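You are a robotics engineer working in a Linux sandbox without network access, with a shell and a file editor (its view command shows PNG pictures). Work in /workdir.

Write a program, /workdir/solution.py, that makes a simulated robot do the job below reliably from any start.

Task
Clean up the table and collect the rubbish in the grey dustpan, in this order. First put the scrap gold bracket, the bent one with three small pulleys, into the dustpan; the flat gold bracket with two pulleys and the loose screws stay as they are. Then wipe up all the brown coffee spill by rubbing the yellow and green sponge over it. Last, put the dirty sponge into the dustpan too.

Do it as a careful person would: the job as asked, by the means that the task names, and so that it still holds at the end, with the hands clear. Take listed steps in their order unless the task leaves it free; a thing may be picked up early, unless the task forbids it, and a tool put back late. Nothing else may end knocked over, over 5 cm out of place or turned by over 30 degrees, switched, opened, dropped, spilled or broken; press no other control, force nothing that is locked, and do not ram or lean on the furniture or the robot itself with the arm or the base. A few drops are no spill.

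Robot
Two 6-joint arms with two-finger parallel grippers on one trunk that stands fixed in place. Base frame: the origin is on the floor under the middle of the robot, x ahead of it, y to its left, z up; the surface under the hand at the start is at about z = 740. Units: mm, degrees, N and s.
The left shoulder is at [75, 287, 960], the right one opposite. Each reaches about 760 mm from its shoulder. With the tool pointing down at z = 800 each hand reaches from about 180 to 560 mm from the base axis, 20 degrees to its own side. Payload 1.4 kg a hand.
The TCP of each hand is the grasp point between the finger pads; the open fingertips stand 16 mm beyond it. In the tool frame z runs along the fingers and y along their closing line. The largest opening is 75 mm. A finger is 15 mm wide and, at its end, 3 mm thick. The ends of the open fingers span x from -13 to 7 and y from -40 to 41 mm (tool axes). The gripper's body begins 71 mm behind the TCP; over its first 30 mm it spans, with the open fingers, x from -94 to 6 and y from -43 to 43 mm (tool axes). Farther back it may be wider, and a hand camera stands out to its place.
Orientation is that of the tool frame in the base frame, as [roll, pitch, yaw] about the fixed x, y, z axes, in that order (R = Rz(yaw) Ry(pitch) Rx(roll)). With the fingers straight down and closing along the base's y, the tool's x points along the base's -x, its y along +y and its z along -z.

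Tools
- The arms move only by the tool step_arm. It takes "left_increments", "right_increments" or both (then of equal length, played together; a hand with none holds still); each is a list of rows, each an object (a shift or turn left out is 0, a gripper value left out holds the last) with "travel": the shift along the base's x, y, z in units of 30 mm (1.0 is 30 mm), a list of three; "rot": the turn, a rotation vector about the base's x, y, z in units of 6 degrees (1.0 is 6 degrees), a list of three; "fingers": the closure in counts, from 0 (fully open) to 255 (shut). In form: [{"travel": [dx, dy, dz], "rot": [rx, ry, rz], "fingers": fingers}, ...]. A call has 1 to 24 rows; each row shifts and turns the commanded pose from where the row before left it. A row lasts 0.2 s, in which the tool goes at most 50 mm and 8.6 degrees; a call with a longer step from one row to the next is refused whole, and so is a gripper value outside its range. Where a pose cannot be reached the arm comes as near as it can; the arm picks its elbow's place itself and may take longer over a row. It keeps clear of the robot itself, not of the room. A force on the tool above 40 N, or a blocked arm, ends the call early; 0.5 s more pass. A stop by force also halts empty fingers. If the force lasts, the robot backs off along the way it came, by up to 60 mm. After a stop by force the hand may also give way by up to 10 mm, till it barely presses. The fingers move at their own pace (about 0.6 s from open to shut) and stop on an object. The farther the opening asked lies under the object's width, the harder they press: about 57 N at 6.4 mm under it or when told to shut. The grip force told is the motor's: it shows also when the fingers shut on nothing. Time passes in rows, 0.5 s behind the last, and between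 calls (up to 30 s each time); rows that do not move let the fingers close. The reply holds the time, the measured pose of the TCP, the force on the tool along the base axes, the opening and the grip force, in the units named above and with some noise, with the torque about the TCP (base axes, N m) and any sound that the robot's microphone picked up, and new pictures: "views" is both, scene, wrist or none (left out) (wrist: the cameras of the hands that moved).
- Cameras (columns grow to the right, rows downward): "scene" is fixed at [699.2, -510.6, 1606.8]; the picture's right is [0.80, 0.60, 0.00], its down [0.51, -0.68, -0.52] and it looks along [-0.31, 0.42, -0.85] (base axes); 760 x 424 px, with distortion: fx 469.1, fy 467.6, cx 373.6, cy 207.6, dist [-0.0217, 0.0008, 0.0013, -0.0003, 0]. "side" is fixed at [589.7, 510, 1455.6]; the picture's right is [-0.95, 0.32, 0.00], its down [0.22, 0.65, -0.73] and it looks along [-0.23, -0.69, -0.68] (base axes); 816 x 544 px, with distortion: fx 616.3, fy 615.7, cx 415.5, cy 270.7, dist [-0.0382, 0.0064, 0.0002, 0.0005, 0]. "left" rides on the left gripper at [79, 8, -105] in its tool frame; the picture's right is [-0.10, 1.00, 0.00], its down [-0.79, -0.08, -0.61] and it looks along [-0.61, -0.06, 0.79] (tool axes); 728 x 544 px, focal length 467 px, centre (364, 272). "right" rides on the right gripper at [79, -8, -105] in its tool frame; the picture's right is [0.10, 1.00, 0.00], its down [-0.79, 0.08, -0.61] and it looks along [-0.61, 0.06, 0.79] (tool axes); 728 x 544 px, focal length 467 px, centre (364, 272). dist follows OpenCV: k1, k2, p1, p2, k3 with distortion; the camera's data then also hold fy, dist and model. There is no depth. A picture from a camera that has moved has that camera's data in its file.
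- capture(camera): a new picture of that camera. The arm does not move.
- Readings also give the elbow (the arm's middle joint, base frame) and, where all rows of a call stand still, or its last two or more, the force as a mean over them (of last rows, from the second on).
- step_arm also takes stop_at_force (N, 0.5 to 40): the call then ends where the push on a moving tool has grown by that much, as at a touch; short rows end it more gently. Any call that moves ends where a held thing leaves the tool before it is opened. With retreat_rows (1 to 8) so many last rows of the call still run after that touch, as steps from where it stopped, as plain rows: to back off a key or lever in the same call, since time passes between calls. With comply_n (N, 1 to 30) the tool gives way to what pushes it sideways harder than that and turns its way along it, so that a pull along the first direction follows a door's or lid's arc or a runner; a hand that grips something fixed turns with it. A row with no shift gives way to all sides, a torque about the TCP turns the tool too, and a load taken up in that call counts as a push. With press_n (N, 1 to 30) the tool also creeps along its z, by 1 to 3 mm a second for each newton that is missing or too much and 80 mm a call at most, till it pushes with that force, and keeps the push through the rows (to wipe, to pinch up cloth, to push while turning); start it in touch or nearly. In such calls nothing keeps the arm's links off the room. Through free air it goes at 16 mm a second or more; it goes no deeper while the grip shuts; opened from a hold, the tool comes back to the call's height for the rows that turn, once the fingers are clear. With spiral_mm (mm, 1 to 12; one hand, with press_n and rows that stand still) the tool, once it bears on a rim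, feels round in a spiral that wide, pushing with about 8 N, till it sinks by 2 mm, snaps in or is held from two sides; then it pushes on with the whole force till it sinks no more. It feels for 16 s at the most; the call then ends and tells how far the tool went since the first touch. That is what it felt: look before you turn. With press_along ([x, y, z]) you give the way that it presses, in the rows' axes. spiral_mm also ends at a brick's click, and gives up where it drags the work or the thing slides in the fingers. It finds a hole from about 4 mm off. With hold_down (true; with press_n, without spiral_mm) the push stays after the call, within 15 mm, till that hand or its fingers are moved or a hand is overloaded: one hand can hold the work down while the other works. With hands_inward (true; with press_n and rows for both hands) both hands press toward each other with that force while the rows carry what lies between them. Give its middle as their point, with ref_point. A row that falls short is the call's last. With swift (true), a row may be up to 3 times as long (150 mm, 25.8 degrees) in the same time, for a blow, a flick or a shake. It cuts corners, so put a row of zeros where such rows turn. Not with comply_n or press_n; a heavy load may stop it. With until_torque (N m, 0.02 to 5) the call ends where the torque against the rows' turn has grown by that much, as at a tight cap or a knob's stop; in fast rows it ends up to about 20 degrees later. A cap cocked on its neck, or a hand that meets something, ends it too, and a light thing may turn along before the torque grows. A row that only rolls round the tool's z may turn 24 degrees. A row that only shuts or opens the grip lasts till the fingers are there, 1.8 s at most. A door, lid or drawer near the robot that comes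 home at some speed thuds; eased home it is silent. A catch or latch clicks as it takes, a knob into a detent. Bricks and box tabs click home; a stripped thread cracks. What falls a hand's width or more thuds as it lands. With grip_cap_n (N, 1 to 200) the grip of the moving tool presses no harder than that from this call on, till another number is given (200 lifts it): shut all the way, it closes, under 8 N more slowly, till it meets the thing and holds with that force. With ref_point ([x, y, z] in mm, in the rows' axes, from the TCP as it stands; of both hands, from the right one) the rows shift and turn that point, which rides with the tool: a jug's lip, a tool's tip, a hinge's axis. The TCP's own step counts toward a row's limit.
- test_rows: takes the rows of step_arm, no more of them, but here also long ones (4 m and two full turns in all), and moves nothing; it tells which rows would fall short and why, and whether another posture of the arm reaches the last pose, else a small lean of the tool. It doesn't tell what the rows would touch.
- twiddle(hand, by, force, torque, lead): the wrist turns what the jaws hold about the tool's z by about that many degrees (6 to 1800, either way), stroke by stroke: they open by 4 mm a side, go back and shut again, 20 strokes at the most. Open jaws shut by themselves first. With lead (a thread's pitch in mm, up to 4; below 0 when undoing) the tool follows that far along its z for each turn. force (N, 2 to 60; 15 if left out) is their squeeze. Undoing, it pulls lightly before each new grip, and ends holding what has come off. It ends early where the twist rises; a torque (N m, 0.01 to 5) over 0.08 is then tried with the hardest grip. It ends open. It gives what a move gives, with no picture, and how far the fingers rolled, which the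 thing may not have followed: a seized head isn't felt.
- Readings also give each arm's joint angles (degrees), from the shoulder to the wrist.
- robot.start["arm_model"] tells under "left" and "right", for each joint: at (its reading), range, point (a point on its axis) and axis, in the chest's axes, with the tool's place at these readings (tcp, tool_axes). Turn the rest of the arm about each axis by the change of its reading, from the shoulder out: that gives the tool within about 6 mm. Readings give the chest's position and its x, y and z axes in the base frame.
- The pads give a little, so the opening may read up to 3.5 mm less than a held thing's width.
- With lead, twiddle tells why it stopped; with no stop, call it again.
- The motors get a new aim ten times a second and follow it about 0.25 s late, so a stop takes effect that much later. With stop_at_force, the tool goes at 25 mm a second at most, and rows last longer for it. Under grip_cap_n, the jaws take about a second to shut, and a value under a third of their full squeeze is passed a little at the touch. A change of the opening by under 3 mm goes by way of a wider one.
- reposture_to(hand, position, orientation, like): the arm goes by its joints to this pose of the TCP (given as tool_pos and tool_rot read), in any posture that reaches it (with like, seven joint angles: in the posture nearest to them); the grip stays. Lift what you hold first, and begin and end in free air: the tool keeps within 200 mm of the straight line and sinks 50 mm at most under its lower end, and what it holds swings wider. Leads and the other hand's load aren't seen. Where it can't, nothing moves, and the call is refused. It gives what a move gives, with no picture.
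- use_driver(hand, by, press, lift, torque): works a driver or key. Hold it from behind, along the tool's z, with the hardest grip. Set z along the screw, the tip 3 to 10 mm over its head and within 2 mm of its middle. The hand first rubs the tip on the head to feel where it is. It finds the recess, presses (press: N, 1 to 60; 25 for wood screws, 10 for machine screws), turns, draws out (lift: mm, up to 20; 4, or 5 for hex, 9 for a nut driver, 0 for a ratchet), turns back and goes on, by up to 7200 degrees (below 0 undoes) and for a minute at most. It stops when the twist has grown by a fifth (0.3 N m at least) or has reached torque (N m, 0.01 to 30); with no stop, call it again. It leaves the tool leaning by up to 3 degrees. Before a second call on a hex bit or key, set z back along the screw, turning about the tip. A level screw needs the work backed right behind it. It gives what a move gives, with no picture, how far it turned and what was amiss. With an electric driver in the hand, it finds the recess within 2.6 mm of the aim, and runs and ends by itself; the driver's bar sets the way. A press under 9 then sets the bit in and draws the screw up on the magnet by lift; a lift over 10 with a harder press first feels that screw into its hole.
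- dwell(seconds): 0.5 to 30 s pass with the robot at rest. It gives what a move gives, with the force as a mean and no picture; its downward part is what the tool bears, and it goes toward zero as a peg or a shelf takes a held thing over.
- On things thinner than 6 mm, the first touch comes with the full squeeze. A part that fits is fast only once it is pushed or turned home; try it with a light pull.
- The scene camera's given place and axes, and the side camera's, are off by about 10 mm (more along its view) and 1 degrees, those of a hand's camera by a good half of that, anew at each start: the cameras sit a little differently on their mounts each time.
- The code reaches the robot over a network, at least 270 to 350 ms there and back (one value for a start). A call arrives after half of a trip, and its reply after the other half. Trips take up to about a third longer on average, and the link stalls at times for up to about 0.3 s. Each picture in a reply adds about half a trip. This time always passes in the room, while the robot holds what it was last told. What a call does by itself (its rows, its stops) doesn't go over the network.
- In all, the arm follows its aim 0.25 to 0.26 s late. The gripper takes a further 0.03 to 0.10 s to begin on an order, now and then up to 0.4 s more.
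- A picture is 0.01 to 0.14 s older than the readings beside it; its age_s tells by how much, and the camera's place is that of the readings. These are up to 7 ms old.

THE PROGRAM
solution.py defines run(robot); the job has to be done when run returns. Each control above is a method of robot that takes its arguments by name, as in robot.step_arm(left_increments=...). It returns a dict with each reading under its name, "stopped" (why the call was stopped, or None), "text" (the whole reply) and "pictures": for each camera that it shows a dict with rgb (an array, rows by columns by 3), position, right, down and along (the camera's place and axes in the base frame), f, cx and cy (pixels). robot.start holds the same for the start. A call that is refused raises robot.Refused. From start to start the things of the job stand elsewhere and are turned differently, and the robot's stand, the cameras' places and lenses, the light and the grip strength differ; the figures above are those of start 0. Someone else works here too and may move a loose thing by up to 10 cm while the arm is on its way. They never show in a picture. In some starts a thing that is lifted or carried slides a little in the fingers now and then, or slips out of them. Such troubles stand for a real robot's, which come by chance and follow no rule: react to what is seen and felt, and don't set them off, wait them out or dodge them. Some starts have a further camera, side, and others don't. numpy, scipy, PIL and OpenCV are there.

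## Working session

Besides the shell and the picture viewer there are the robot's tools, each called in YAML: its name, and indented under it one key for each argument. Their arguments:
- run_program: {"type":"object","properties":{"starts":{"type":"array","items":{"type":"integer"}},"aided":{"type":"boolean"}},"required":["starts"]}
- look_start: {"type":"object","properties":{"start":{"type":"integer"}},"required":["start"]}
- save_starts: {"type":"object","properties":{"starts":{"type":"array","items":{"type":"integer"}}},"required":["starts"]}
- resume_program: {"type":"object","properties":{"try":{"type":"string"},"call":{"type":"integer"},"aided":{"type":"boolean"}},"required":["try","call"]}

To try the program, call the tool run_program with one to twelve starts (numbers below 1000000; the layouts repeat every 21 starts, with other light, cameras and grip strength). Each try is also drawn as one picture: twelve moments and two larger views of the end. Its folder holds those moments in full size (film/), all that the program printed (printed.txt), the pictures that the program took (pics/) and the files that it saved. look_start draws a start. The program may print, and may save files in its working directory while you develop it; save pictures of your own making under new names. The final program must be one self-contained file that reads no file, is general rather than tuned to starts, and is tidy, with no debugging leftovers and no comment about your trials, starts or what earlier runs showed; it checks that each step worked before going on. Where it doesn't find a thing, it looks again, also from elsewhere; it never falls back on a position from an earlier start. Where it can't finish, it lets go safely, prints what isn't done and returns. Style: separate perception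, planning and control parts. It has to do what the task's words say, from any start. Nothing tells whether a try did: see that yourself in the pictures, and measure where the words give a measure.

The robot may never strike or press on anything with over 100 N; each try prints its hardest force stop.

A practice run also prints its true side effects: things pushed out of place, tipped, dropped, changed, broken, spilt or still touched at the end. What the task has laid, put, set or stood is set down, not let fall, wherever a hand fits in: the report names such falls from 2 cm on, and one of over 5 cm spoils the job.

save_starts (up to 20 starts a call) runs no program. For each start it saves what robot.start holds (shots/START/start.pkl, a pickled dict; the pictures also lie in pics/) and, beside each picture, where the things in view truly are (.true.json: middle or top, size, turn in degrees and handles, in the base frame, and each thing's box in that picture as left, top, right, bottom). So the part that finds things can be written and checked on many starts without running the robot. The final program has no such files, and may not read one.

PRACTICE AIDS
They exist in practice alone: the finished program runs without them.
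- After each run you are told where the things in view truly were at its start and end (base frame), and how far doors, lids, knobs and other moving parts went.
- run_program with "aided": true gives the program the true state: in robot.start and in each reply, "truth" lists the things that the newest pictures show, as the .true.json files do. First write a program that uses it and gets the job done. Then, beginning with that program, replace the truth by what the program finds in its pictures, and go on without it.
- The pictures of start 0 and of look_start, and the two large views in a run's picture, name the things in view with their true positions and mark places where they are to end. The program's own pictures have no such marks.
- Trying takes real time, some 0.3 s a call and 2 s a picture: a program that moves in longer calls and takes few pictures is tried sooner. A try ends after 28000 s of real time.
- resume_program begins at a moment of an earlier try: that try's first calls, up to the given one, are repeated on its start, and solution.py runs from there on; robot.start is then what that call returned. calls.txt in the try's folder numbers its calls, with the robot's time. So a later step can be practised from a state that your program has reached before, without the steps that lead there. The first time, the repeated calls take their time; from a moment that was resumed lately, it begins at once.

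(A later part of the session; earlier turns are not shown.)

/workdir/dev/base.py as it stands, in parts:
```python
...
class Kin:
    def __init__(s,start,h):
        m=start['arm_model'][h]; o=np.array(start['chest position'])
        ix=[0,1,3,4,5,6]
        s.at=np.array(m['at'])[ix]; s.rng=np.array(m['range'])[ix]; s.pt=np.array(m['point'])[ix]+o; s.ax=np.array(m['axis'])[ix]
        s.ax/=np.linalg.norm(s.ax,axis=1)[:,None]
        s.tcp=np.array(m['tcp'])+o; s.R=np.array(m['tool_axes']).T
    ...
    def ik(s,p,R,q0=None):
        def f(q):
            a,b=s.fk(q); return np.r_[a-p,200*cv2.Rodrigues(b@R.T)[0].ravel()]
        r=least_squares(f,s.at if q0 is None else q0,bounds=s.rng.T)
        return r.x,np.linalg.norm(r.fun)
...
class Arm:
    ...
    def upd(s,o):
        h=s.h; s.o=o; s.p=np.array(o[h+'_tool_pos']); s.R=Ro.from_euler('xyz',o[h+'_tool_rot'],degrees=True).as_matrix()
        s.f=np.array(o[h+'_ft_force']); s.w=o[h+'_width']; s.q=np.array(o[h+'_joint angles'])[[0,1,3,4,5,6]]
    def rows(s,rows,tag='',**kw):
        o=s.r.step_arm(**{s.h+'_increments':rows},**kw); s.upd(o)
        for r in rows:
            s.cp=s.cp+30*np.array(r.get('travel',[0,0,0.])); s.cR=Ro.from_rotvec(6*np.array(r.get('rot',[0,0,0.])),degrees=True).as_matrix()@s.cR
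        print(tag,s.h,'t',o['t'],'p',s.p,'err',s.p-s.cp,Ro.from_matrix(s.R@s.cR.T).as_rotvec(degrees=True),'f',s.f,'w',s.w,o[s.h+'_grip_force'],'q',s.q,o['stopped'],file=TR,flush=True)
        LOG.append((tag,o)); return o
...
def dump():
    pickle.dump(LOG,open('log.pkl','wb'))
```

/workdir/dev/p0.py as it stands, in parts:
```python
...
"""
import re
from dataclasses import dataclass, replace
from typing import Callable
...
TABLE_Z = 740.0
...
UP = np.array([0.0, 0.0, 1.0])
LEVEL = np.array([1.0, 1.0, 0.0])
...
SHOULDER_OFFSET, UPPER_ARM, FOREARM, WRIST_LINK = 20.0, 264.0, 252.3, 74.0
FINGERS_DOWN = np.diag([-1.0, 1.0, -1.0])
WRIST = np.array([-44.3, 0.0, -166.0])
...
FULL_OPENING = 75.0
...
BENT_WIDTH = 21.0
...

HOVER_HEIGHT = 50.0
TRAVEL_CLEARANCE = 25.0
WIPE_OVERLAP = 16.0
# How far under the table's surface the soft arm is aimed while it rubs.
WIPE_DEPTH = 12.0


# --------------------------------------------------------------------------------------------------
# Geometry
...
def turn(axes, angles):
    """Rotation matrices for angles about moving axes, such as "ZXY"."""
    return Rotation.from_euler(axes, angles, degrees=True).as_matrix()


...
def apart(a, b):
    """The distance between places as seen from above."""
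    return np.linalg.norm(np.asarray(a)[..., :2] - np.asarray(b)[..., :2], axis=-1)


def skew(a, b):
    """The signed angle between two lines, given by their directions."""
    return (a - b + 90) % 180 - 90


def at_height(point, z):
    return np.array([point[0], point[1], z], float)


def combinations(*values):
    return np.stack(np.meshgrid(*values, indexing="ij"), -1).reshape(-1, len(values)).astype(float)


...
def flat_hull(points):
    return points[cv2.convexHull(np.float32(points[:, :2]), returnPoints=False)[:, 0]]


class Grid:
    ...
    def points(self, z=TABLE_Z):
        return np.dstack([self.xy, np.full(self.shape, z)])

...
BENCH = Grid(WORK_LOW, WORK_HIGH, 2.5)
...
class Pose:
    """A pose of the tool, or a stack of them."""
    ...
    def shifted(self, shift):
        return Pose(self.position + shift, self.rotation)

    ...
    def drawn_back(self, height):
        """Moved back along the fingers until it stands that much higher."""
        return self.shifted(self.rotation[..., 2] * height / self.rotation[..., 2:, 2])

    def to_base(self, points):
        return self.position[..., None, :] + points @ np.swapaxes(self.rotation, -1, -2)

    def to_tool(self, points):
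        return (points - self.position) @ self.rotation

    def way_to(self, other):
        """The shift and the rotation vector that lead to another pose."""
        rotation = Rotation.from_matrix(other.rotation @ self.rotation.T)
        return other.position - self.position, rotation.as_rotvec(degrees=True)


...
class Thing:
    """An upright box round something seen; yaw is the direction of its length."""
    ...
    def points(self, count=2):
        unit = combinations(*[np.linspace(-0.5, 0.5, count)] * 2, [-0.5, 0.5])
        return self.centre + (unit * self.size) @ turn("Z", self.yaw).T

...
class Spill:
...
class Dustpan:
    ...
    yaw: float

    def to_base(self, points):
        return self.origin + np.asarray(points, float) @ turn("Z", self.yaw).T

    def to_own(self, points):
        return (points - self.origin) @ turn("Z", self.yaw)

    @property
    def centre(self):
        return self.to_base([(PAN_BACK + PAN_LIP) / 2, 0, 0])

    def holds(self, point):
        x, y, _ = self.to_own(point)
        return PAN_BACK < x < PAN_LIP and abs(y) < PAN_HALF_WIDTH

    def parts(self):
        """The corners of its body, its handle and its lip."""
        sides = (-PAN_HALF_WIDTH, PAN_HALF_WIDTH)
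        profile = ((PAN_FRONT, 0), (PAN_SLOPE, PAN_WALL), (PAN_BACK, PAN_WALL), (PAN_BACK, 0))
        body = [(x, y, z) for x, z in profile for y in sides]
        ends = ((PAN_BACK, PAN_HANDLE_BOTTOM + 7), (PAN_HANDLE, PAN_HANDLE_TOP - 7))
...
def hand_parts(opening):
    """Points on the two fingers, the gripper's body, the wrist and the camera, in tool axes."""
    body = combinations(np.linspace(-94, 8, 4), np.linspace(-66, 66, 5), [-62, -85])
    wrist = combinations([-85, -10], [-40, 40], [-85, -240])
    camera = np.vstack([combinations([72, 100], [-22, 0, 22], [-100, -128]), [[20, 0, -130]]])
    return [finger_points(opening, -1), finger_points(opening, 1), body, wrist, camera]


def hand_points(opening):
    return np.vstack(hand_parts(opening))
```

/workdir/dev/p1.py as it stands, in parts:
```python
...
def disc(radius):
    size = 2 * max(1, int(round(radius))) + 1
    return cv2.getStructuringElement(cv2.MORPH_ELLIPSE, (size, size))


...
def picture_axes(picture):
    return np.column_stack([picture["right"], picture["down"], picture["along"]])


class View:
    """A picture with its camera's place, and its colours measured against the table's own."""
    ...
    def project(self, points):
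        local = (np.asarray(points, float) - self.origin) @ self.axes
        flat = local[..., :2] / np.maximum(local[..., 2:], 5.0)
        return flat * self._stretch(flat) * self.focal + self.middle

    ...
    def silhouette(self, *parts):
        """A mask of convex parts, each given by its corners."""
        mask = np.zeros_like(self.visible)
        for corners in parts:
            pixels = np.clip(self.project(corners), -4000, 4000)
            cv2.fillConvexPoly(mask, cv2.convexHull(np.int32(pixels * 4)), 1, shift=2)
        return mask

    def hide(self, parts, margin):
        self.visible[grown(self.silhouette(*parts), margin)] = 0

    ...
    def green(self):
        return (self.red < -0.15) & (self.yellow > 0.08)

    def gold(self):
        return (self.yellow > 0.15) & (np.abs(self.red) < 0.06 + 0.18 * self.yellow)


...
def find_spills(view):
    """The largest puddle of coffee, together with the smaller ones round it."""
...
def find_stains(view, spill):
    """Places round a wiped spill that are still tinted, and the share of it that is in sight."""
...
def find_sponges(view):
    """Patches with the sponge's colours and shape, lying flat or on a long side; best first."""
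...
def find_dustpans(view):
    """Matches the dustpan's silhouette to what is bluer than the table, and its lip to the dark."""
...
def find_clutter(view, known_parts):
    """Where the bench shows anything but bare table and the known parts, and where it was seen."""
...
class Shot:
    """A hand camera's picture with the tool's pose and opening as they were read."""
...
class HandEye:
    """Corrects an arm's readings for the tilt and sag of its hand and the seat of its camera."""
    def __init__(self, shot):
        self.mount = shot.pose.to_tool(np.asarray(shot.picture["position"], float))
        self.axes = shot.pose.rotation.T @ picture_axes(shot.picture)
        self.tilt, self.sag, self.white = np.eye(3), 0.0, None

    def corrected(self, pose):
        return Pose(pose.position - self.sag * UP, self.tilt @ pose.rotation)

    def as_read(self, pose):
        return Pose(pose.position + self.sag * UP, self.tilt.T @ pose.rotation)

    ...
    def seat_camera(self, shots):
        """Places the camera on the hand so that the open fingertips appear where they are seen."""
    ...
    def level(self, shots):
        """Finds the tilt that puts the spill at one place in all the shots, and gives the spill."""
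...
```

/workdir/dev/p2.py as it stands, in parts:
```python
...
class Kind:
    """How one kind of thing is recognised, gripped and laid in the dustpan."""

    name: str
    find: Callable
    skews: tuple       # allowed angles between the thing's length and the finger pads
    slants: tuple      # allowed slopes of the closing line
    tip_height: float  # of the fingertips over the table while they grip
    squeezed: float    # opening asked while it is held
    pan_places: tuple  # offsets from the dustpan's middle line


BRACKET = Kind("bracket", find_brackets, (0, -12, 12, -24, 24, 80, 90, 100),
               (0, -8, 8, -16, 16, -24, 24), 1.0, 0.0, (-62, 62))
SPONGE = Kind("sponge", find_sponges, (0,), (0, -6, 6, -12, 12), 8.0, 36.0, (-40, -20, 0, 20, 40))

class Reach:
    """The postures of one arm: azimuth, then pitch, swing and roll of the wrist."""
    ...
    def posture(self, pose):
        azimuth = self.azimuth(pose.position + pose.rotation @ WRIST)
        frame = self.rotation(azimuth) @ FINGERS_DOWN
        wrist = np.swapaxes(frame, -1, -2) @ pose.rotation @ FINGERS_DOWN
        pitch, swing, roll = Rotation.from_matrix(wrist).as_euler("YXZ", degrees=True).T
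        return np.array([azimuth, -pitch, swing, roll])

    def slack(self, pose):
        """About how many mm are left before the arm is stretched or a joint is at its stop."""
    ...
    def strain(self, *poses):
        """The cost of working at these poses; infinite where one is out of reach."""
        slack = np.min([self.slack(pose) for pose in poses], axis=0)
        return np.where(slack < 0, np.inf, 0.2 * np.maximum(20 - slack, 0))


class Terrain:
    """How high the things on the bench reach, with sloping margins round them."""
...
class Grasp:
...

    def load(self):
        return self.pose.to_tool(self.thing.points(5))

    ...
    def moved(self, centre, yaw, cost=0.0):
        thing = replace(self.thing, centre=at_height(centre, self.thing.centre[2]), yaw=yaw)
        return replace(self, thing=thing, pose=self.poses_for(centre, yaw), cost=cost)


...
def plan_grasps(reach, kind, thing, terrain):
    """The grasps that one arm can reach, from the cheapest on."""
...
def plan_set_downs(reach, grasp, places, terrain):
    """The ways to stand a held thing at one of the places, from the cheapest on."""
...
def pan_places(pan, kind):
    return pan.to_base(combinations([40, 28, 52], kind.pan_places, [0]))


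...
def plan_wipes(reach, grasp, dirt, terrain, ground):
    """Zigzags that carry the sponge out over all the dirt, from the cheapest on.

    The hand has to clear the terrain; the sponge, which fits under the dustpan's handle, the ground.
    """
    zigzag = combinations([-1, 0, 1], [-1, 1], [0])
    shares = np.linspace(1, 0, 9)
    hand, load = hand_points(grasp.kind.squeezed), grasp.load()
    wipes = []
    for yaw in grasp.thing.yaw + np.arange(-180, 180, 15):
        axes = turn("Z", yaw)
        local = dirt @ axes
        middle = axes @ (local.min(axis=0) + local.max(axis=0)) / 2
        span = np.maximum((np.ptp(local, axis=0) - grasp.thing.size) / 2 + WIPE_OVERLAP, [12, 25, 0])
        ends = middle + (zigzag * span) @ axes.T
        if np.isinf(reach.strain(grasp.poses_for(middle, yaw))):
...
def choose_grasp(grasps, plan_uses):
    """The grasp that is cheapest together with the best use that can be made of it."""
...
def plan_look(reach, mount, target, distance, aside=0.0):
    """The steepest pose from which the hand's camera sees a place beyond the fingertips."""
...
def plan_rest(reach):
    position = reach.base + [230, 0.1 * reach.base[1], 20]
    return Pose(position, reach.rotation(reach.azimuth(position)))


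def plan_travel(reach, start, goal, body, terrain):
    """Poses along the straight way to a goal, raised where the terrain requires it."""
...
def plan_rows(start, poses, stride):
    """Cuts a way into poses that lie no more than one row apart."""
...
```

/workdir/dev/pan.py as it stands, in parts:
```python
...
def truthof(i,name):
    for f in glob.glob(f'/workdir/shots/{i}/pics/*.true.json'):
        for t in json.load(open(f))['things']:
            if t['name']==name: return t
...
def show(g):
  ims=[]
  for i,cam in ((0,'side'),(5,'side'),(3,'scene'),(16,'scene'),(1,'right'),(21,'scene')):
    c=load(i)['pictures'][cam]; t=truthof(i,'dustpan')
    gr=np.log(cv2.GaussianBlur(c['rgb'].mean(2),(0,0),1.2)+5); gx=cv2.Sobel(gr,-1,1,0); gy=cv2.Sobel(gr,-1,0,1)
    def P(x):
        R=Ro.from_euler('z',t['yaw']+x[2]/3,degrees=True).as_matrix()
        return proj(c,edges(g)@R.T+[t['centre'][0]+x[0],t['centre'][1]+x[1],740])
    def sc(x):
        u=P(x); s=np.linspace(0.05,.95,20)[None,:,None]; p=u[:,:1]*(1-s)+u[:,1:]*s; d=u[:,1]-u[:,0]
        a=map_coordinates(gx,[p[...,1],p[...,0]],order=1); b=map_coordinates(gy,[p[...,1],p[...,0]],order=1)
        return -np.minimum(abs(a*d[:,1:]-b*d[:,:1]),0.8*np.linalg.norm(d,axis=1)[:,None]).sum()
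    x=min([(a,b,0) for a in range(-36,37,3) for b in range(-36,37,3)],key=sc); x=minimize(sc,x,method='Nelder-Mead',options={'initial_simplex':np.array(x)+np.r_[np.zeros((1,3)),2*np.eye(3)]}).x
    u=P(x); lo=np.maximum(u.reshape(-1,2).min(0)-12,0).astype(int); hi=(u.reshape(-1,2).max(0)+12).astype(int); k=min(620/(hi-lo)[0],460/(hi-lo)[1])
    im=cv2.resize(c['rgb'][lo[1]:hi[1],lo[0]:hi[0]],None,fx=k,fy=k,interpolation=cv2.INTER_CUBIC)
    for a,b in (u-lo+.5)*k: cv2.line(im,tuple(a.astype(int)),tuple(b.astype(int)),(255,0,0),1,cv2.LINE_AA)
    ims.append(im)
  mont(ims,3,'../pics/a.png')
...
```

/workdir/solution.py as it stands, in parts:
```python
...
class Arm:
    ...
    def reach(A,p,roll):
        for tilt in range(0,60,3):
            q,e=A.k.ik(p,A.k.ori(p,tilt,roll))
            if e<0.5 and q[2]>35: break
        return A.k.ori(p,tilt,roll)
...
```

View /workdir/dev/pics/a.png

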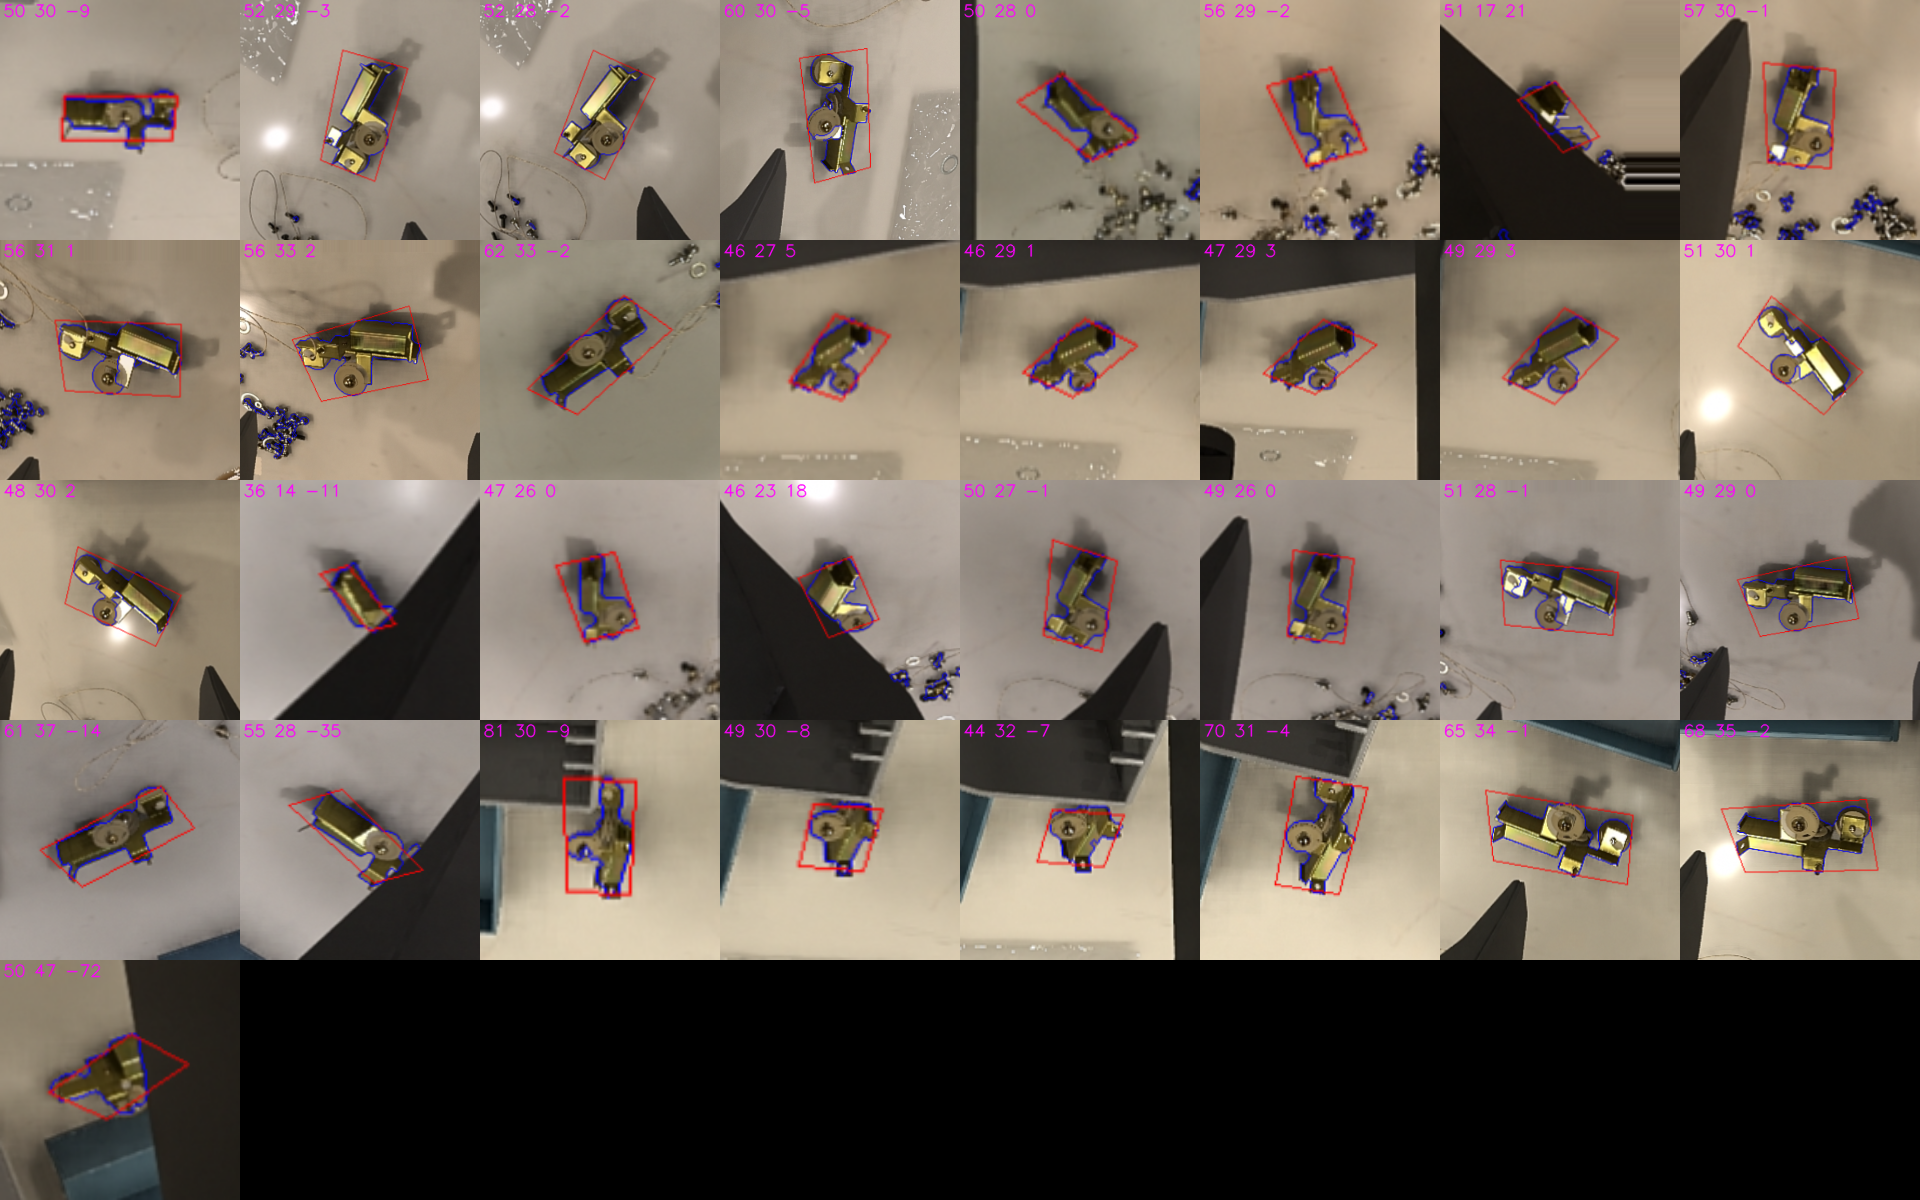

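```bash
cd /workdir/dev; python - <<'E'
s=open('p2.py').read()
s=s.replace("    squeezed: float    # opening asked while it is held\n","    squeeze: float     # the opening asked while it is held, as a share of its width\n")
s=s.replace("8.0, 36.0, (-40","8.0, 0.56, (-40")
s=s.replace("hand_points(grasp.kind.squeezed)","hand_points(grasp.squeezed)")
s=s.replace('''    def load(self):
''','''    @property
    def squeezed(self):
        return self.kind.squeeze * self.thing.size[1]

    def load(self):
''')
open('p2.py','w').write(s)
s=open('p0.py').read()
s=s.replace("import re\n","").replace("HOVER_HEIGHT = 50.0\n","HOVER_CLEARANCE = 20.0\n")
s=s.replace("WIPE_DEPTH = 12.0\n","WIPE_DEPTH = 12.0\nGRIP_FORCE = 25.0\nATTEMPTS = 8\n")
open('p0.py','w').write(s)
E
cat > p3.py <<'E'
# --------------------------------------------------------------------------------------------------
# Control
# --------------------------------------------------------------------------------------------------

class Trouble(Exception):
    """A step went wrong in a way that another attempt may mend."""


class Arm:
    """One arm's readings, the pose that it was last told, and its simple moves."""

    def __init__(self, robot, side):
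        self.robot, self.side, self.reply = robot, side, robot.start
        joints = robot.start["arm_model"][side]["point"]
        self.reach = Reach(at_height(joints[0], joints[1][2]) + robot.start["chest position"])
        self.command, self.command_is_known = self.reading, True
        self.eye = HandEye(self._shot())
        self.grasp = None

    def read(self, name):
        return np.asarray(self.reply[f"{self.side}_{name}"], float)

    @property
    def reading(self):
        return Pose(self.read("tool_pos"), turn("xyz", self.read("tool_rot")))

    @property
    def pose(self):
        return self.eye.corrected(self.reading)

    @property
    def aim(self):
        return self.eye.corrected(self.command)

    @property
    def opening(self):
        return float(self.read("width"))

    def feels_load(self):
        return self.opening > 3 and self.read("grip_force") > 2.5

    def parts(self):
        """Convex parts that enclose the arm and its hand."""
        cube = combinations(*[[-45, 45]] * 3)
        hand = [self.pose.to_base(part) for part in hand_parts(self.opening)]
        elbow, wrist = self.read("elbow"), self.pose.to_base(WRIST - WRIST_LINK * UP)
        return hand + [np.vstack([elbow + cube, end + cube]) for end in (self.reach.base, wrist)]

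    def _shot(self):
        return Shot(self.reply["pictures"][self.side], self.reading, self.opening)

    def _send(self, rows, **options):
        try:
            self.reply = self.robot.step_arm(**{f"{self.side}_increments": rows}, **options)
            stopped = self.reply["stopped"]
        except self.robot.Refused as refusal:
            stopped = str(refusal)
        trace(self, rows, options)  #D
        if stopped or "out of reach" in self.reply["text"]:
            self.command, self.command_is_known = self.reading, False
        if stopped:
            raise Trouble(f"the {self.side} arm was stopped: {stopped}")

    def follow(self, poses, stride=35.0, opening=None):
        fingers = {} if opening is None else {"fingers": closure(opening)}
        pending = [self.eye.as_read(pose) for pose in poses]
        while pending:
            pending, rows = plan_rows(self.command, pending, stride), []
            while pending and len(rows) < 24:
                shift, rotation = self.command.way_to(pending[0])
                rows.append({"travel": (shift / 30).tolist(), "rot": (rotation / 6).tolist(), **fingers})
                self.command = pending.pop(0)
            self._send(rows)

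    def nudge(self, shift, stride=12.0):
        self.follow([self.aim.shifted(shift)], stride)

    def set_fingers(self, opening):
        self._send([{"fingers": closure(opening)}] + [{}] * 3, grip_cap_n=GRIP_FORCE)

    def shoot(self):
        self._send([{}], views="wrist")
        return self._shot()

    def look(self):
        return self.eye.view(self.shoot())

    def travel(self, goal, terrain, opening=None):
        """Goes to a pose, or to as near over it as is safe, and arrives there from above."""
        body = hand_points(max(self.opening, opening or 0))
        if self.grasp:
            body = np.vstack([body, self.grasp.load()])
        for _ in range(2):
            self.follow(plan_travel(self.reach, self.aim, goal, body, terrain), opening=opening)
            if self.command_is_known:
                break
            self.command, self.command_is_known = self.reading, True
        if apart(self.pose.position, goal.position) > 30:
            raise Trouble(f"the {self.side} arm did not get where it was sent")

    def lower(self, goal, direction):
        """Feels its way down a line through the goal until the hand rests; gives its height over it."""
        slope, lost = direction / -direction[2], 0.0
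        height = self.pose.position[2] - goal.position[2]
        for _ in range(30):
            step = np.clip(height / 3, 6, 15)
            astray = (goal.position - height * slope - self.pose.position) * (height > 10)
            self.nudge(step * slope + 0.7 * astray * LEVEL, stride=8.0)
            before, height = height, self.pose.position[2] - goal.position[2]
            lost = lost + step - (before - height) if before - height < step / 2 else 0.0
            lag = self.pose.position[2] - self.aim.position[2]
            if lost > 7 and lag > np.interp(height, [8, 20], [11, 26]):
                self.nudge((3 - lost) * slope)
                return height
            if height < -25:
                break
        raise Trouble(f"the {self.side} hand did not meet the bench")

    def rise_to(self, z):
        for _ in range(6):
            missing = z - self.pose.position[2]
            if missing < 1.5:
                break
            self.nudge(missing * UP)

    def withdraw(self):
        """Backs the open hand out along its fingers, or lifts what it holds."""
        if self.pose.position[2] < TABLE_Z + 70:
            lifted = self.pose.shifted((28 if self.grasp else 12) * UP)
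            self.follow([lifted, lifted.drawn_back(25 if self.grasp else 55)], stride=14.0)

    def let_go(self):
        opening, self.grasp = self.grasp.opening, None
        self.set_fingers(opening)
        self.withdraw()


def closure(opening):
    return int(round(255 * np.clip(1 - opening / FULL_OPENING, 0, 1)))


class Cleanup:
    """The job, step by step, with what is known of the bench."""

    def __init__(self, robot):
        self.robot = robot
        self.arms = [Arm(robot, side) for side in ("left", "right")]
        self.camera_shifts = {name: np.zeros(3) for name in ("side", "scene")
                              if name in robot.start["pictures"]}
        self.clutter = np.zeros(BENCH.shape, bool)
        self.pan = None
        self.spills = {}
        self.things = {}
        self.wiped = False

    # ---- Looking and getting about

    def other(self, arm):
        return self.arms[1 - self.arms.index(arm)]

    def terrain(self, without=None, with_handle=True):
        things = [thing for kind, thing in self.things.items() if kind is not without]
        return Terrain(self.pan, self.clutter, things, with_handle)

    def rest(self, arm):
        pose = plan_rest(arm.reach)
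        if not arm.grasp and np.linalg.norm(arm.pose.position - pose.position) > 30:
            arm.travel(pose, self.terrain(), FULL_OPENING)

    def send(self, arm, pose, opening=None):
        self.rest(self.other(arm))
        arm.travel(pose, self.terrain(), opening)

    def shoot(self, arm, place, distance, aside=0.0):
        self.send(arm, plan_look(arm.reach, arm.eye.mount, place, distance, aside), FULL_OPENING)
        return arm.shoot()

    def look_at(self, arm, place, distance=250.0):
        return arm.eye.view(self.shoot(arm, place, distance))

    def fixed_view(self, name):
        picture = self.robot.capture(camera=name)["pictures"][name]
        view = View(picture, self.camera_shifts[name] + picture["position"], picture_axes(picture))
        view.hide([part for arm in self.arms for part in arm.parts()], 2)
        return view

    def searching_views(self):
        """Ever more laborious looks: the fixed cameras, again with the arms away, then the hands'."""
        yield from map(self.fixed_view, self.camera_shifts)
        for arm in self.arms:
            self.rest(arm)
        yield from map(self.fixed_view, self.camera_shifts)
        for arm in self.arms[::-1]:
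            for x, share in ((420, 0.1), (420, 1.0), (600, 1.2), (620, 0.3)):
                if not arm.grasp:
                    yield self.look_at(arm, np.array([x, share * arm.reach.base[1], TABLE_Z]), 420)

    def search(self, find):
        return (found for view in self.searching_views() for found in find(view))

    def recognise(self, kind, view, lenience=0.0):
        return [thing for thing in kind.find(view) if thing.size[1] > BENT_WIDTH - lenience]

    def map_clutter(self, view, thing=None):
        parts = self.pan.parts()
        if thing:
            parts.append(replace(thing, size=np.add(thing.size, [6, 4, 0])).points())
        clutter, seen = find_clutter(view, parts)
        near = seen & (apart(BENCH.xy, view.origin) < 1.7 * (view.origin[2] - TABLE_Z))
        self.clutter[near] = clutter[near]

    def pan_has_moved(self):
        """Looks for the dustpan again, and takes note if it stands elsewhere."""
        pans = [pan for name in self.camera_shifts for pan in find_dustpans(self.fixed_view(name))]
        corners = self.pan.parts()[0]
        if not pans or any(apart(pan.parts()[0], corners).mean() < 20 for pan in pans):
            return False
        note("PAN MOVED", self.pan, pans)  #D
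        self.pan = pans[0]
        return True

    def survey(self):
        """Finds the dustpan and the spill, and makes all the cameras agree on the spill's place."""
        self.pan = next(self.search(find_dustpans), None)
        spill = next(self.search(find_spills), None)
        if self.pan is None or spill is None:
            raise Trouble(f"the {'dustpan' if spill else 'spill'} was not found")
        for arm in self.arms:
            looks = ((370, 0.3), (370, -0.3), (290, 0.0), (220, 0.0))
            shots = [self.shoot(arm, spill.centre, distance, aside) for distance, aside in looks]
            arm.eye.seat_camera(shots)
            spill = self.spills[arm] = arm.eye.level(shots)
            note("spill", arm.side, spill and spill.centre)  #D
            if spill is None:
                raise Trouble(f"the {arm.side} hand's camera did not see all of the spill")
        for arm in self.arms:
            self.rest(arm)
        pans = []
        for name, shift in self.camera_shifts.items():
            view = self.fixed_view(name)
            for seen in find_spills(view):
                if seen.whole and apart(seen.centre, spill.centre) < 90:
                    shift += spill.centre - seen.centre
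                    view.origin += spill.centre - seen.centre
            pans += find_dustpans(view)
        if pans:
            alike = [pan.origin for pan in pans if apart(pan.origin, pans[0].origin) < 50]
            self.pan = replace(pans[0], origin=np.mean(alike, axis=0))
        check("pan", self.pan)  #D

    # ---- Picking up and setting down

    def best_grasp(self, arm, kind, thing, plan_uses):
        grasps = plan_grasps(arm.reach, kind, thing, self.terrain(without=kind))
        return choose_grasp(grasps, lambda grasp: plan_uses(arm, grasp))

    def examine(self, arm, kind, place):
        """Looks closely at a thing and at what lies round it."""
        for _ in range(3):
            view = self.look_at(arm, place)
            thing = next(iter(self.recognise(kind, view)), None)
            if thing is None:
                return None
            if thing.whole and apart(thing.centre, place) < 45:
                break
            place = thing.centre
        self.map_clutter(view, thing)
        self.things[kind] = thing
        check(kind.name, thing, "examine", view)  #D
        return thing

    def locate(self, kind, arm=None):
        """Finds a thing and measures it with the given hand's camera, or with the nearer hand's."""
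        for rough in self.search(lambda view: self.recognise(kind, view, lenience=3.0)):
            check(kind.name, rough, "rough")  #D
            nearer = min(self.arms, key=lambda arm: apart(arm.reach.base, rough.centre))
            thing = self.examine(arm or nearer, kind, rough.centre)
            if thing:
                return arm or nearer, thing
        raise Trouble(f"the {kind.name} was not found")

    def offset_seen(self, arm, grasp):
        """How far the thing lies from the grasp: along the finger pads, across them, and in yaw."""
        view = arm.look()
        things = [thing for thing in grasp.kind.find(view)
                  if apart(thing.centre, grasp.thing.centre) < 40]
        check(grasp.kind.name, things[0] if things else None, "servo", view)  #D
        if not things:
            raise Trouble(f"the {grasp.kind.name} is no longer where it was seen")
        closing = grasp.pose.rotation[:, 1] * LEVEL
        offset = (things[0].centre - grasp.thing.centre) * LEVEL
        across = closing * (offset @ closing) / (closing @ closing)
        yaw = skew(things[0].yaw, grasp.thing.yaw)
        note("offset", offset - across, across, yaw)  #D
        if np.linalg.norm(across) > 18 or abs(yaw) > 30:
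            raise Trouble(f"the {grasp.kind.name} has moved")
        return offset - across, across, yaw

    def pick_up(self, arm, grasp):
        kind, hover = grasp.kind, grasp.thing.size[2] + HOVER_CLEARANCE
        show_grasp(self, arm, grasp)  #D
        self.send(arm, grasp.pose.drawn_back(hover + 22), grasp.opening)
        arm.follow([grasp.pose.drawn_back(hover)], stride=12.0)
        along, across, yaw = self.offset_seen(arm, grasp)
        shift, yaw = along / 2 + across, grasp.thing.yaw + yaw * (kind is SPONGE)
        for _ in range(3):
            grasp = grasp.moved(grasp.thing.centre + shift, yaw)
            height = arm.lower(grasp.pose.shifted(-kind.tip_height * UP), grasp.pose.rotation[:, 2])
            note("touch", height, arm.eye.sag)  #D
            if height + arm.eye.sag > 17:
                raise Trouble(f"the fingers met something on their way down to the {kind.name}")
            arm.eye.sag += height
            along, across, _ = self.offset_seen(arm, grasp)
            shift = along + across
            if np.linalg.norm(along) < 10:
                break
            arm.follow([grasp.pose.drawn_back(hover + 10)], stride=14.0)
            arm.follow([grasp.pose.shifted(shift).drawn_back(hover - 10)], stride=12.0)
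        if kind.tip_height > 2:
            arm.rise_to(grasp.pose.position[2])
        arm.set_fingers(grasp.squeezed)
        closing = arm.pose.rotation[:, 1]
        centre = grasp.thing.centre + along
        centre += closing * (closing @ (arm.pose.position - centre)) * LEVEL
        arm.grasp = replace(grasp, pose=arm.pose, thing=replace(grasp.thing, centre=centre))
        if not arm.feels_load():
            raise Trouble(f"the fingers missed the {kind.name}")
        self.things.pop(kind, None)
        arm.withdraw()
        self.check_load(arm)

    def check_load(self, arm):
        view = arm.look()
        between = view.silhouette(arm.pose.to_base(combinations([-25, 25], [-15, 15], [0, 25]))) > 0
        share = np.mean((view.gold() | view.green())[between])
        check(arm.grasp.kind.name, None, f"held {share:.2f} w {arm.opening}", view, arm)  #D
        if share < 0.05 or not arm.feels_load():
            name = arm.grasp.kind.name
            arm.let_go()
            raise Trouble(f"the {name} is not in the hand")

    def carry(self, arm, plan_uses):
        """Brings the held thing over the best place for it."""
        spots = plan_uses(arm, arm.grasp)
        if not spots:
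            self.put_back(arm)
            raise Trouble("no free place is within reach")
        show_grasp(self, arm, spots[0])  #D
        self.send(arm, spots[0].pose)
        return spots[0]

    def set_down(self, arm, spot):
        self.check_load(arm)
        height = arm.lower(spot.pose, -UP)
        note("set down", height)  #D
        if height > 25:
            raise Trouble(f"the {spot.kind.name} met something on its way down")
        self.things[spot.kind] = spot.thing
        arm.let_go()

    def put_back(self, arm):
        self.send(arm, arm.grasp.pose)
        self.set_down(arm, arm.grasp)

    # ---- What can be done with a grasp

    def spots_in_pan(self, arm, grasp):
        places = pan_places(self.pan, grasp.kind)
        return plan_set_downs(arm.reach, grasp, places, self.terrain(without=grasp.kind))

    def spots_to_pass_on(self, arm, grasp):
        """Free places between the arms, where the other hand can take the thing."""
        terrain = self.terrain(without=grasp.kind)
        offsets = combinations([0], [0, -25, 25], [0]) if self.wiped else \
            combinations([-50, 0, 50], [-150, -110, 110, 150], [0])
        spots = plan_set_downs(arm.reach, grasp, self.spills[arm].centre + offsets, terrain)
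        spots = [replace(spot, cost=spot.cost + taking.cost) for spot in spots
                 for taking in plan_grasps(self.other(arm).reach, spot.kind, spot.thing, terrain)[:1]]
        return sorted(spots, key=lambda spot: spot.cost)

    def wipes(self, arm, grasp):
        return plan_wipes(arm.reach, grasp, self.spills[arm].outline, self.terrain(without=SPONGE),
                          self.terrain(without=SPONGE, with_handle=False))

    def take(self, kind, plan_uses):
        """Gets a thing into a hand that can make the given use of it, by way of the bench if need be."""
        holder = next((arm for arm in self.arms if arm.grasp), None)
        for _ in range(3):
            if holder and plan_uses(holder, holder.grasp):
                return holder
            if holder:
                self.set_down(holder, self.carry(holder, self.spots_to_pass_on))
            looker, thing = self.locate(kind, holder and self.other(holder))
            self.pan_has_moved()
            for uses in (plan_uses, self.spots_to_pass_on):
                options = [(arm, self.best_grasp(arm, kind, thing, uses)) for arm in self.arms]
                options = [(arm, grasp) for arm, grasp in options if grasp]
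                if options:
                    break
            else:
                raise Trouble(f"the {kind.name} is out of reach")
            holder, grasp = min(options, key=lambda pair: pair[1].cost + 3 * (pair[0] is not looker))
            if holder is not looker:
                thing = self.examine(holder, kind, thing.centre) or thing
                grasp = self.best_grasp(holder, kind, thing, uses) or grasp
            self.pick_up(holder, grasp)
        raise Trouble(f"no way was found to hold the {kind.name}")

    # ---- The steps of the job

    def lies_in_pan(self, arm, kind):
        thing = self.examine(arm, kind, self.things[kind].centre) if kind in self.things else None
        self.pan_has_moved()
        return thing is not None and self.pan.holds(thing.centre)

    def put_in_pan(self, kind):
        arm = self.take(kind, self.spots_in_pan)
        spot = self.carry(arm, self.spots_in_pan)
        if self.pan_has_moved():
            raise Trouble("the dustpan has moved")
        self.set_down(arm, spot)
        if not self.lies_in_pan(arm, kind):
            raise Trouble(f"the {kind.name} is not seen in the dustpan")

    def rub(self, arm, ends, rounds=3):
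        """Rubs from stroke end to stroke end, aiming beyond each by what the hand fell short of it."""
        self.send(arm, ends[0])
        self.check_load(arm)
        height = arm.lower(ends[0], -UP)
        note("rub touch", height)  #D
        if abs(height) > 14:
            self.put_back(arm)
            raise Trouble("the sponge has shifted in the fingers")
        leads = np.tile((height - WIPE_DEPTH) * UP, (len(ends.position), 1))
        for stroke in range(1, rounds * len(leads) + 1):
            index = stroke % len(leads)
            arm.follow([ends[index].shifted(leads[index])], stride=20.0)
            leads[index] += 0.9 * (ends[index].position - arm.pose.position) * LEVEL
            leads[index, :2] = leads[index, :2].clip(-28, 28)
            note("stroke", index, arm.pose.position - ends[index].position)  #D
        arm.withdraw()

    def stains(self, arm):
        """What a hand's camera still finds of the spill, counted from the spill's middle."""
        spill = self.spills[arm]
        for aside in (0.0, 0.35, -0.35):
            view = arm.eye.view(self.shoot(arm, spill.centre, 260, aside))
            view.hide(self.pan.parts() + self.other(arm).parts(), 8)
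            stains, in_sight = find_stains(view, spill)
            show_stains(view, spill, stains, in_sight)  #D
            if len(stains) >= 4:
                return stains - spill.centre
            if in_sight > 0.97:
                break
        return np.empty((0, 3))

    def wipe(self):
        self.clutter &= apart(BENCH.xy, self.spills[self.arms[0]].centre) > 75
        arm = self.take(SPONGE, self.wipes)
        wipe = self.wipes(arm, arm.grasp)[0]
        note("wipe", wipe.cost, wipe.stroke_ends.position, arm.reach.posture(wipe.stroke_ends[0]))  #D
        self.rub(arm, wipe.stroke_ends)
        self.wiped = True
        spill = self.spills[arm]
        aside = spill.centre + [0, np.copysign(150, arm.reach.base[1]), 0]
        terrain = self.terrain()
        self.carry(arm, lambda arm, grasp: plan_set_downs(arm.reach, grasp, aside[None], terrain))
        stains = self.stains(self.other(arm))
        if len(stains):
            spill.outline = flat_hull(np.vstack([spill.outline, spill.centre + stains]))
            raise Trouble("some coffee is left on the table")

    def recover(self):
        """Frees the hands after trouble; what is still held stays held."""
        for arm in self.arms:
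            if arm.grasp and not arm.feels_load():
                arm.let_go()
            else:
                arm.withdraw()

    def persist(self, step):
        """Tries a step until it works; gives the last trouble if it never does."""
        trouble = None
        for _ in range(ATTEMPTS):
            try:
                if trouble:
                    self.recover()
                step()
                return None
            except Trouble as new_trouble:
                trouble = new_trouble
                print("TROUBLE", trouble); note("TROUBLE", trouble)  #D
        return trouble

    def clear_hands(self):
        for arm in self.arms:
            if arm.grasp:
                self.put_back(arm)
            self.rest(arm)

    def run(self):
        steps = [("survey the bench", self.survey),
                 ("put the bent bracket into the dustpan", lambda: self.put_in_pan(BRACKET)),
                 ("wipe up the coffee", self.wipe),
                 ("put the sponge into the dustpan", lambda: self.put_in_pan(SPONGE))]
        for index, (_, step) in enumerate(steps):
            trouble = self.persist(step)
            if trouble:
                print(f"Not done: {'; '.join(name for name, _ in steps[index:])} ({trouble}).")
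                break
        else:
            print("Done: the bracket and the sponge lie in the dustpan and the coffee is wiped up.")
        trouble = self.persist(self.clear_hands)
        if trouble:
            print(f"Not done: clear the hands ({trouble}).")


def run(robot):
    Cleanup(robot).run()
E
cat > dbg.py <<'E'


import os, pickle, time, traceback
np.set_printoptions(precision=1, suppress=True, linewidth=250)
_TR = open('trace.txt', 'w'); _TRUTH = {}; _N = [0, 0]; _LOG = []
_NAMES = {'bracket': 'three pulley bracket', 'sponge': 'sponge', 'pan': 'dustpan'}
def note(*a):
    print('#', *[round(float(x), 2) if isinstance(x, (float, np.floating)) else x for x in a], file=_TR, flush=True)
def trace(arm, rows, options):
    r = arm.reply; s, w = arm.command.way_to(arm.reading)
    extra = [l for l in r['text'].split('\n') if not l.startswith(('t:', 'left_', 'right_', 'chest', 'truth'))]
    print(_N[1], arm.side[0], 't', r['t'], 'n', len(rows), 'p', arm.reading.position, 'e', s, w, 'f', arm.read('ft_force'), 'w', arm.opening, arm.read('grip_force'), 'sl %.0f' % arm.reach.slack(arm.command), r['stopped'] or '', ' | '.join(extra)[:300], file=_TR, flush=True)
def _save(tag, im):
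    _N[0] += 1; cv2.imwrite('d%03d_%s.jpg' % (_N[0], tag), np.ascontiguousarray(im[..., ::-1]))
_vi = View.__init__
def _init(self, picture, *a, **k):
    _vi(self, picture, *a, **k); self.rgb = np.asarray(picture['rgb'], np.uint8)
View.__init__ = _init
def check(name, thing, tag='', view=None, arm=None):
    t = _TRUTH.get(_NAMES[name]); e = ''
    if t and thing is not None:
        c = thing.origin if name == 'pan' else thing.centre
        e = ('err', c - t['centre'], 'yaw', round(float(skew(thing.yaw, t['yaw']))))
    if t and arm: e = ('in hand', arm.pose.to_tool(np.array(t['centre'])), 'thought', arm.grasp.pose.to_tool(arm.grasp.thing.centre))
    note('check', name, tag, thing and (thing.centre, round(float(thing.yaw)), np.array(getattr(thing, 'size', 0)), bool(getattr(thing, 'whole', 1))), *e)
    if view is not None:
        im = view.rgb.copy(); im[cv2.morphologyEx(view.visible, cv2.MORPH_GRADIENT, disc(1)) > 0] = (0, 90, 255)
        if thing is not None:
            for k in (0, 1): cv2.polylines(im, [np.int32(view.project(thing.points()[np.array([0, 2, 6, 4]) + k]))], True, (255, 0, 0))
        _save(name + '_' + tag.split()[0], im)
def show_grasp(job, arm, g):
    note('plan', arm.side, g.kind.name, 'cost', g.cost, 'at', g.pose.position, 'posture', arm.reach.posture(g.pose), 'zxy', Rotation.from_matrix(g.pose.rotation @ FINGERS_DOWN).as_euler('ZXY', degrees=True), 'thing yaw', g.thing.yaw, 'open', g.opening, 'slack', arm.reach.slack(g.pose))
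    H = job.terrain(without=g.kind).heights; im = cv2.resize(np.dstack([np.uint8(255 - H * 3.5)] * 3), None, fx=2, fy=2)
    for P, col in ((g.pose.to_base(hand_points(g.opening)), None), (g.thing.points(5), (0, 160, 0))):
        for p in P[np.argsort(-P[:, 2])]:
            u = (p[:2] - BENCH.low) / BENCH.cell * 2; h = int(np.clip((p[2] - TABLE_Z) * 4, 0, 255))
            cv2.circle(im, (int(u[1]), int(u[0])), 1, col or (255 - h, 0, h), -1)
    _save('plan', im[::-1, ::-1])
def show_stains(view, spill, stains, share):
    note('stains', len(stains), share); im = view.rgb.copy()
    cv2.polylines(im, [np.int32(view.project(spill.centre + (spill.outline - spill.centre) * 1.3))], True, (0, 0, 255))
    for u in np.int32(view.project(stains[::7])): cv2.circle(im, tuple(map(int, u)), 0, (255, 0, 0))
    _save('stains', im)
class _Robot:
    def __init__(s, r): s.r = r; s.start = r.start; s.Refused = r.Refused; s._t(r.start)
    def _t(s, o):
        for t in o.get('truth') or []: _TRUTH[t['name']] = t
        if o.get('pictures'): _LOG.append((_N[1], {k: v for k, v in o.items() if k != 'text'}))
        _N[1] += 1
        return o
    def step_arm(s, **k): return s._t(s.r.step_arm(**k))
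    def capture(s, **k): return s._t(s.r.capture(**k))
_run = run
def run(robot):
    try: _run(_Robot(robot))
    except Exception: traceback.print_exc(file=_TR); raise
    finally:
        _TR.flush()
        for _, o in _LOG: o['pictures'] = {n: dict(c, rgb=cv2.imencode('.png', np.asarray(c['rgb']))[1]) for n, c in o['pictures'].items()}
        pickle.dump(_LOG, open('log.pkl', 'wb'))
E
cat > build.sh <<'E'
#!/bin/bash
cd /workdir/dev
if [ "$1" = final ]; then cat p0.py p1.py p2.py p3.py | grep -v '#D$' > ../solution.py
else cat p0.py p1.py p2.py p3.py dbg.py > ../solution.py; fi
python -m py_compile ../solution.py && wc -l ../solution.py
E
chmod +x build.sh; ./build.sh; df -h /workdir | tail -1
cat > lib.py <<'E'
def note(*a): pass
exec(''.join(open(f'/workdir/dev/p{i}.py').read() for i in range(4)))
from mont import load,mont
import pickle,glob,time
np.set_printoptions(precision=1,suppress=True,linewidth=200)
def loadlog(run):
    L=pickle.load(open(f'/workdir/runs/{run}/log.pkl','rb'))
    for _,o in L:
        for c in o['pictures'].values(): c['rgb']=cv2.imdecode(c['rgb'],1)
    return L
def shot(o,h): return Shot(o['pictures'][h],Pose(np.array(o[h+'_tool_pos']),turn('xyz',o[h+'_tool_rot'])),o[h+'_width'])
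E
cat > t4.py <<'E'
from lib import *
from pan import truthof
from base import Kin
class R: pass
for i in range(21):
    r=R(); r.start=load(i); J=Cleanup(r); t0=time.time()
    tp=truthof(i,'dustpan'); tb=truthof(i,'three pulley bracket'); ts=truthof(i,'sponge')
    J.pan=Dustpan(at_height(tp['centre'],740),tp['yaw'])
    c=r.start['pictures']['side']; v=View(c,c['position'],picture_axes(c)); sp=find_spills(v)[0]; so=find_sponges(v)[0]
    off=(sp.centre-[462,18,740]+25)%50-25; sp=Spill(sp.centre-off,sp.outline-off,True); so.centre=np.array(ts['centre'],float)
    J.spills={a:sp for a in J.arms}; L,Rr=J.arms
    b=Thing(np.array(tb['centre'],float),tb['yaw'],(56,29,27))
    out=[]
    def desc(a,g):
        if not g: return None
        k=Kin(r.start,a.side); q,e=k.ik(g.pose.position,g.pose.rotation)
        return a.side[0],round(float(g.cost),1),np.int32(a.reach.posture(g.pose)).tolist(),round(float(e),1)
    g=J.best_grasp(Rr,BRACKET,b,J.spots_in_pan); out.append(desc(Rr,g))
    gl=J.best_grasp(L,SPONGE,so,J.wipes); out.append(desc(L,gl)); out.append(desc(Rr,J.best_grasp(Rr,SPONGE,so,J.wipes)))
    J.wiped=True
    if gl:
        s=J.spots_to_pass_on(L,gl)[0]; out.append(round(float(J.wipes(L,gl)[0].cost),1)); out.append(desc(Rr,J.best_grasp(Rr,SPONGE,s.thing,J.spots_in_pan)))
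    lk=plan_look(Rr.reach,Rr.eye.mount,b.centre,250)
    print(i,*out,lk.position,Rr.reach.posture(lk)[1].round(),round(time.time()-t0,1))
E
python t4.py
```

```text
1409 ../solution.py
/dev/vda        252G  2.0G   80G   3% /Traceback (most recent call last):
  File "/workdir/dev/t4.py", line 9, in <module>
    c=r.start['pictures']['side']; v=View(c,c['position'],picture_axes(c)); sp=find_spills(v)[0]; so=find_sponges(v)[0]
                                                                               ~~~~~~~~~~~^^^
  File "<string>", line 367, in find_spills
    return _nx.concatenate(arrs, 0, dtype=dtype, casting=casting)
           ~~~~~~~~~~~~~~~^^^^^^^^^^^^^^^^^^^^^^^^^^^^^^^^^^^^^^^
ValueError: need at least one array to concatenate
```

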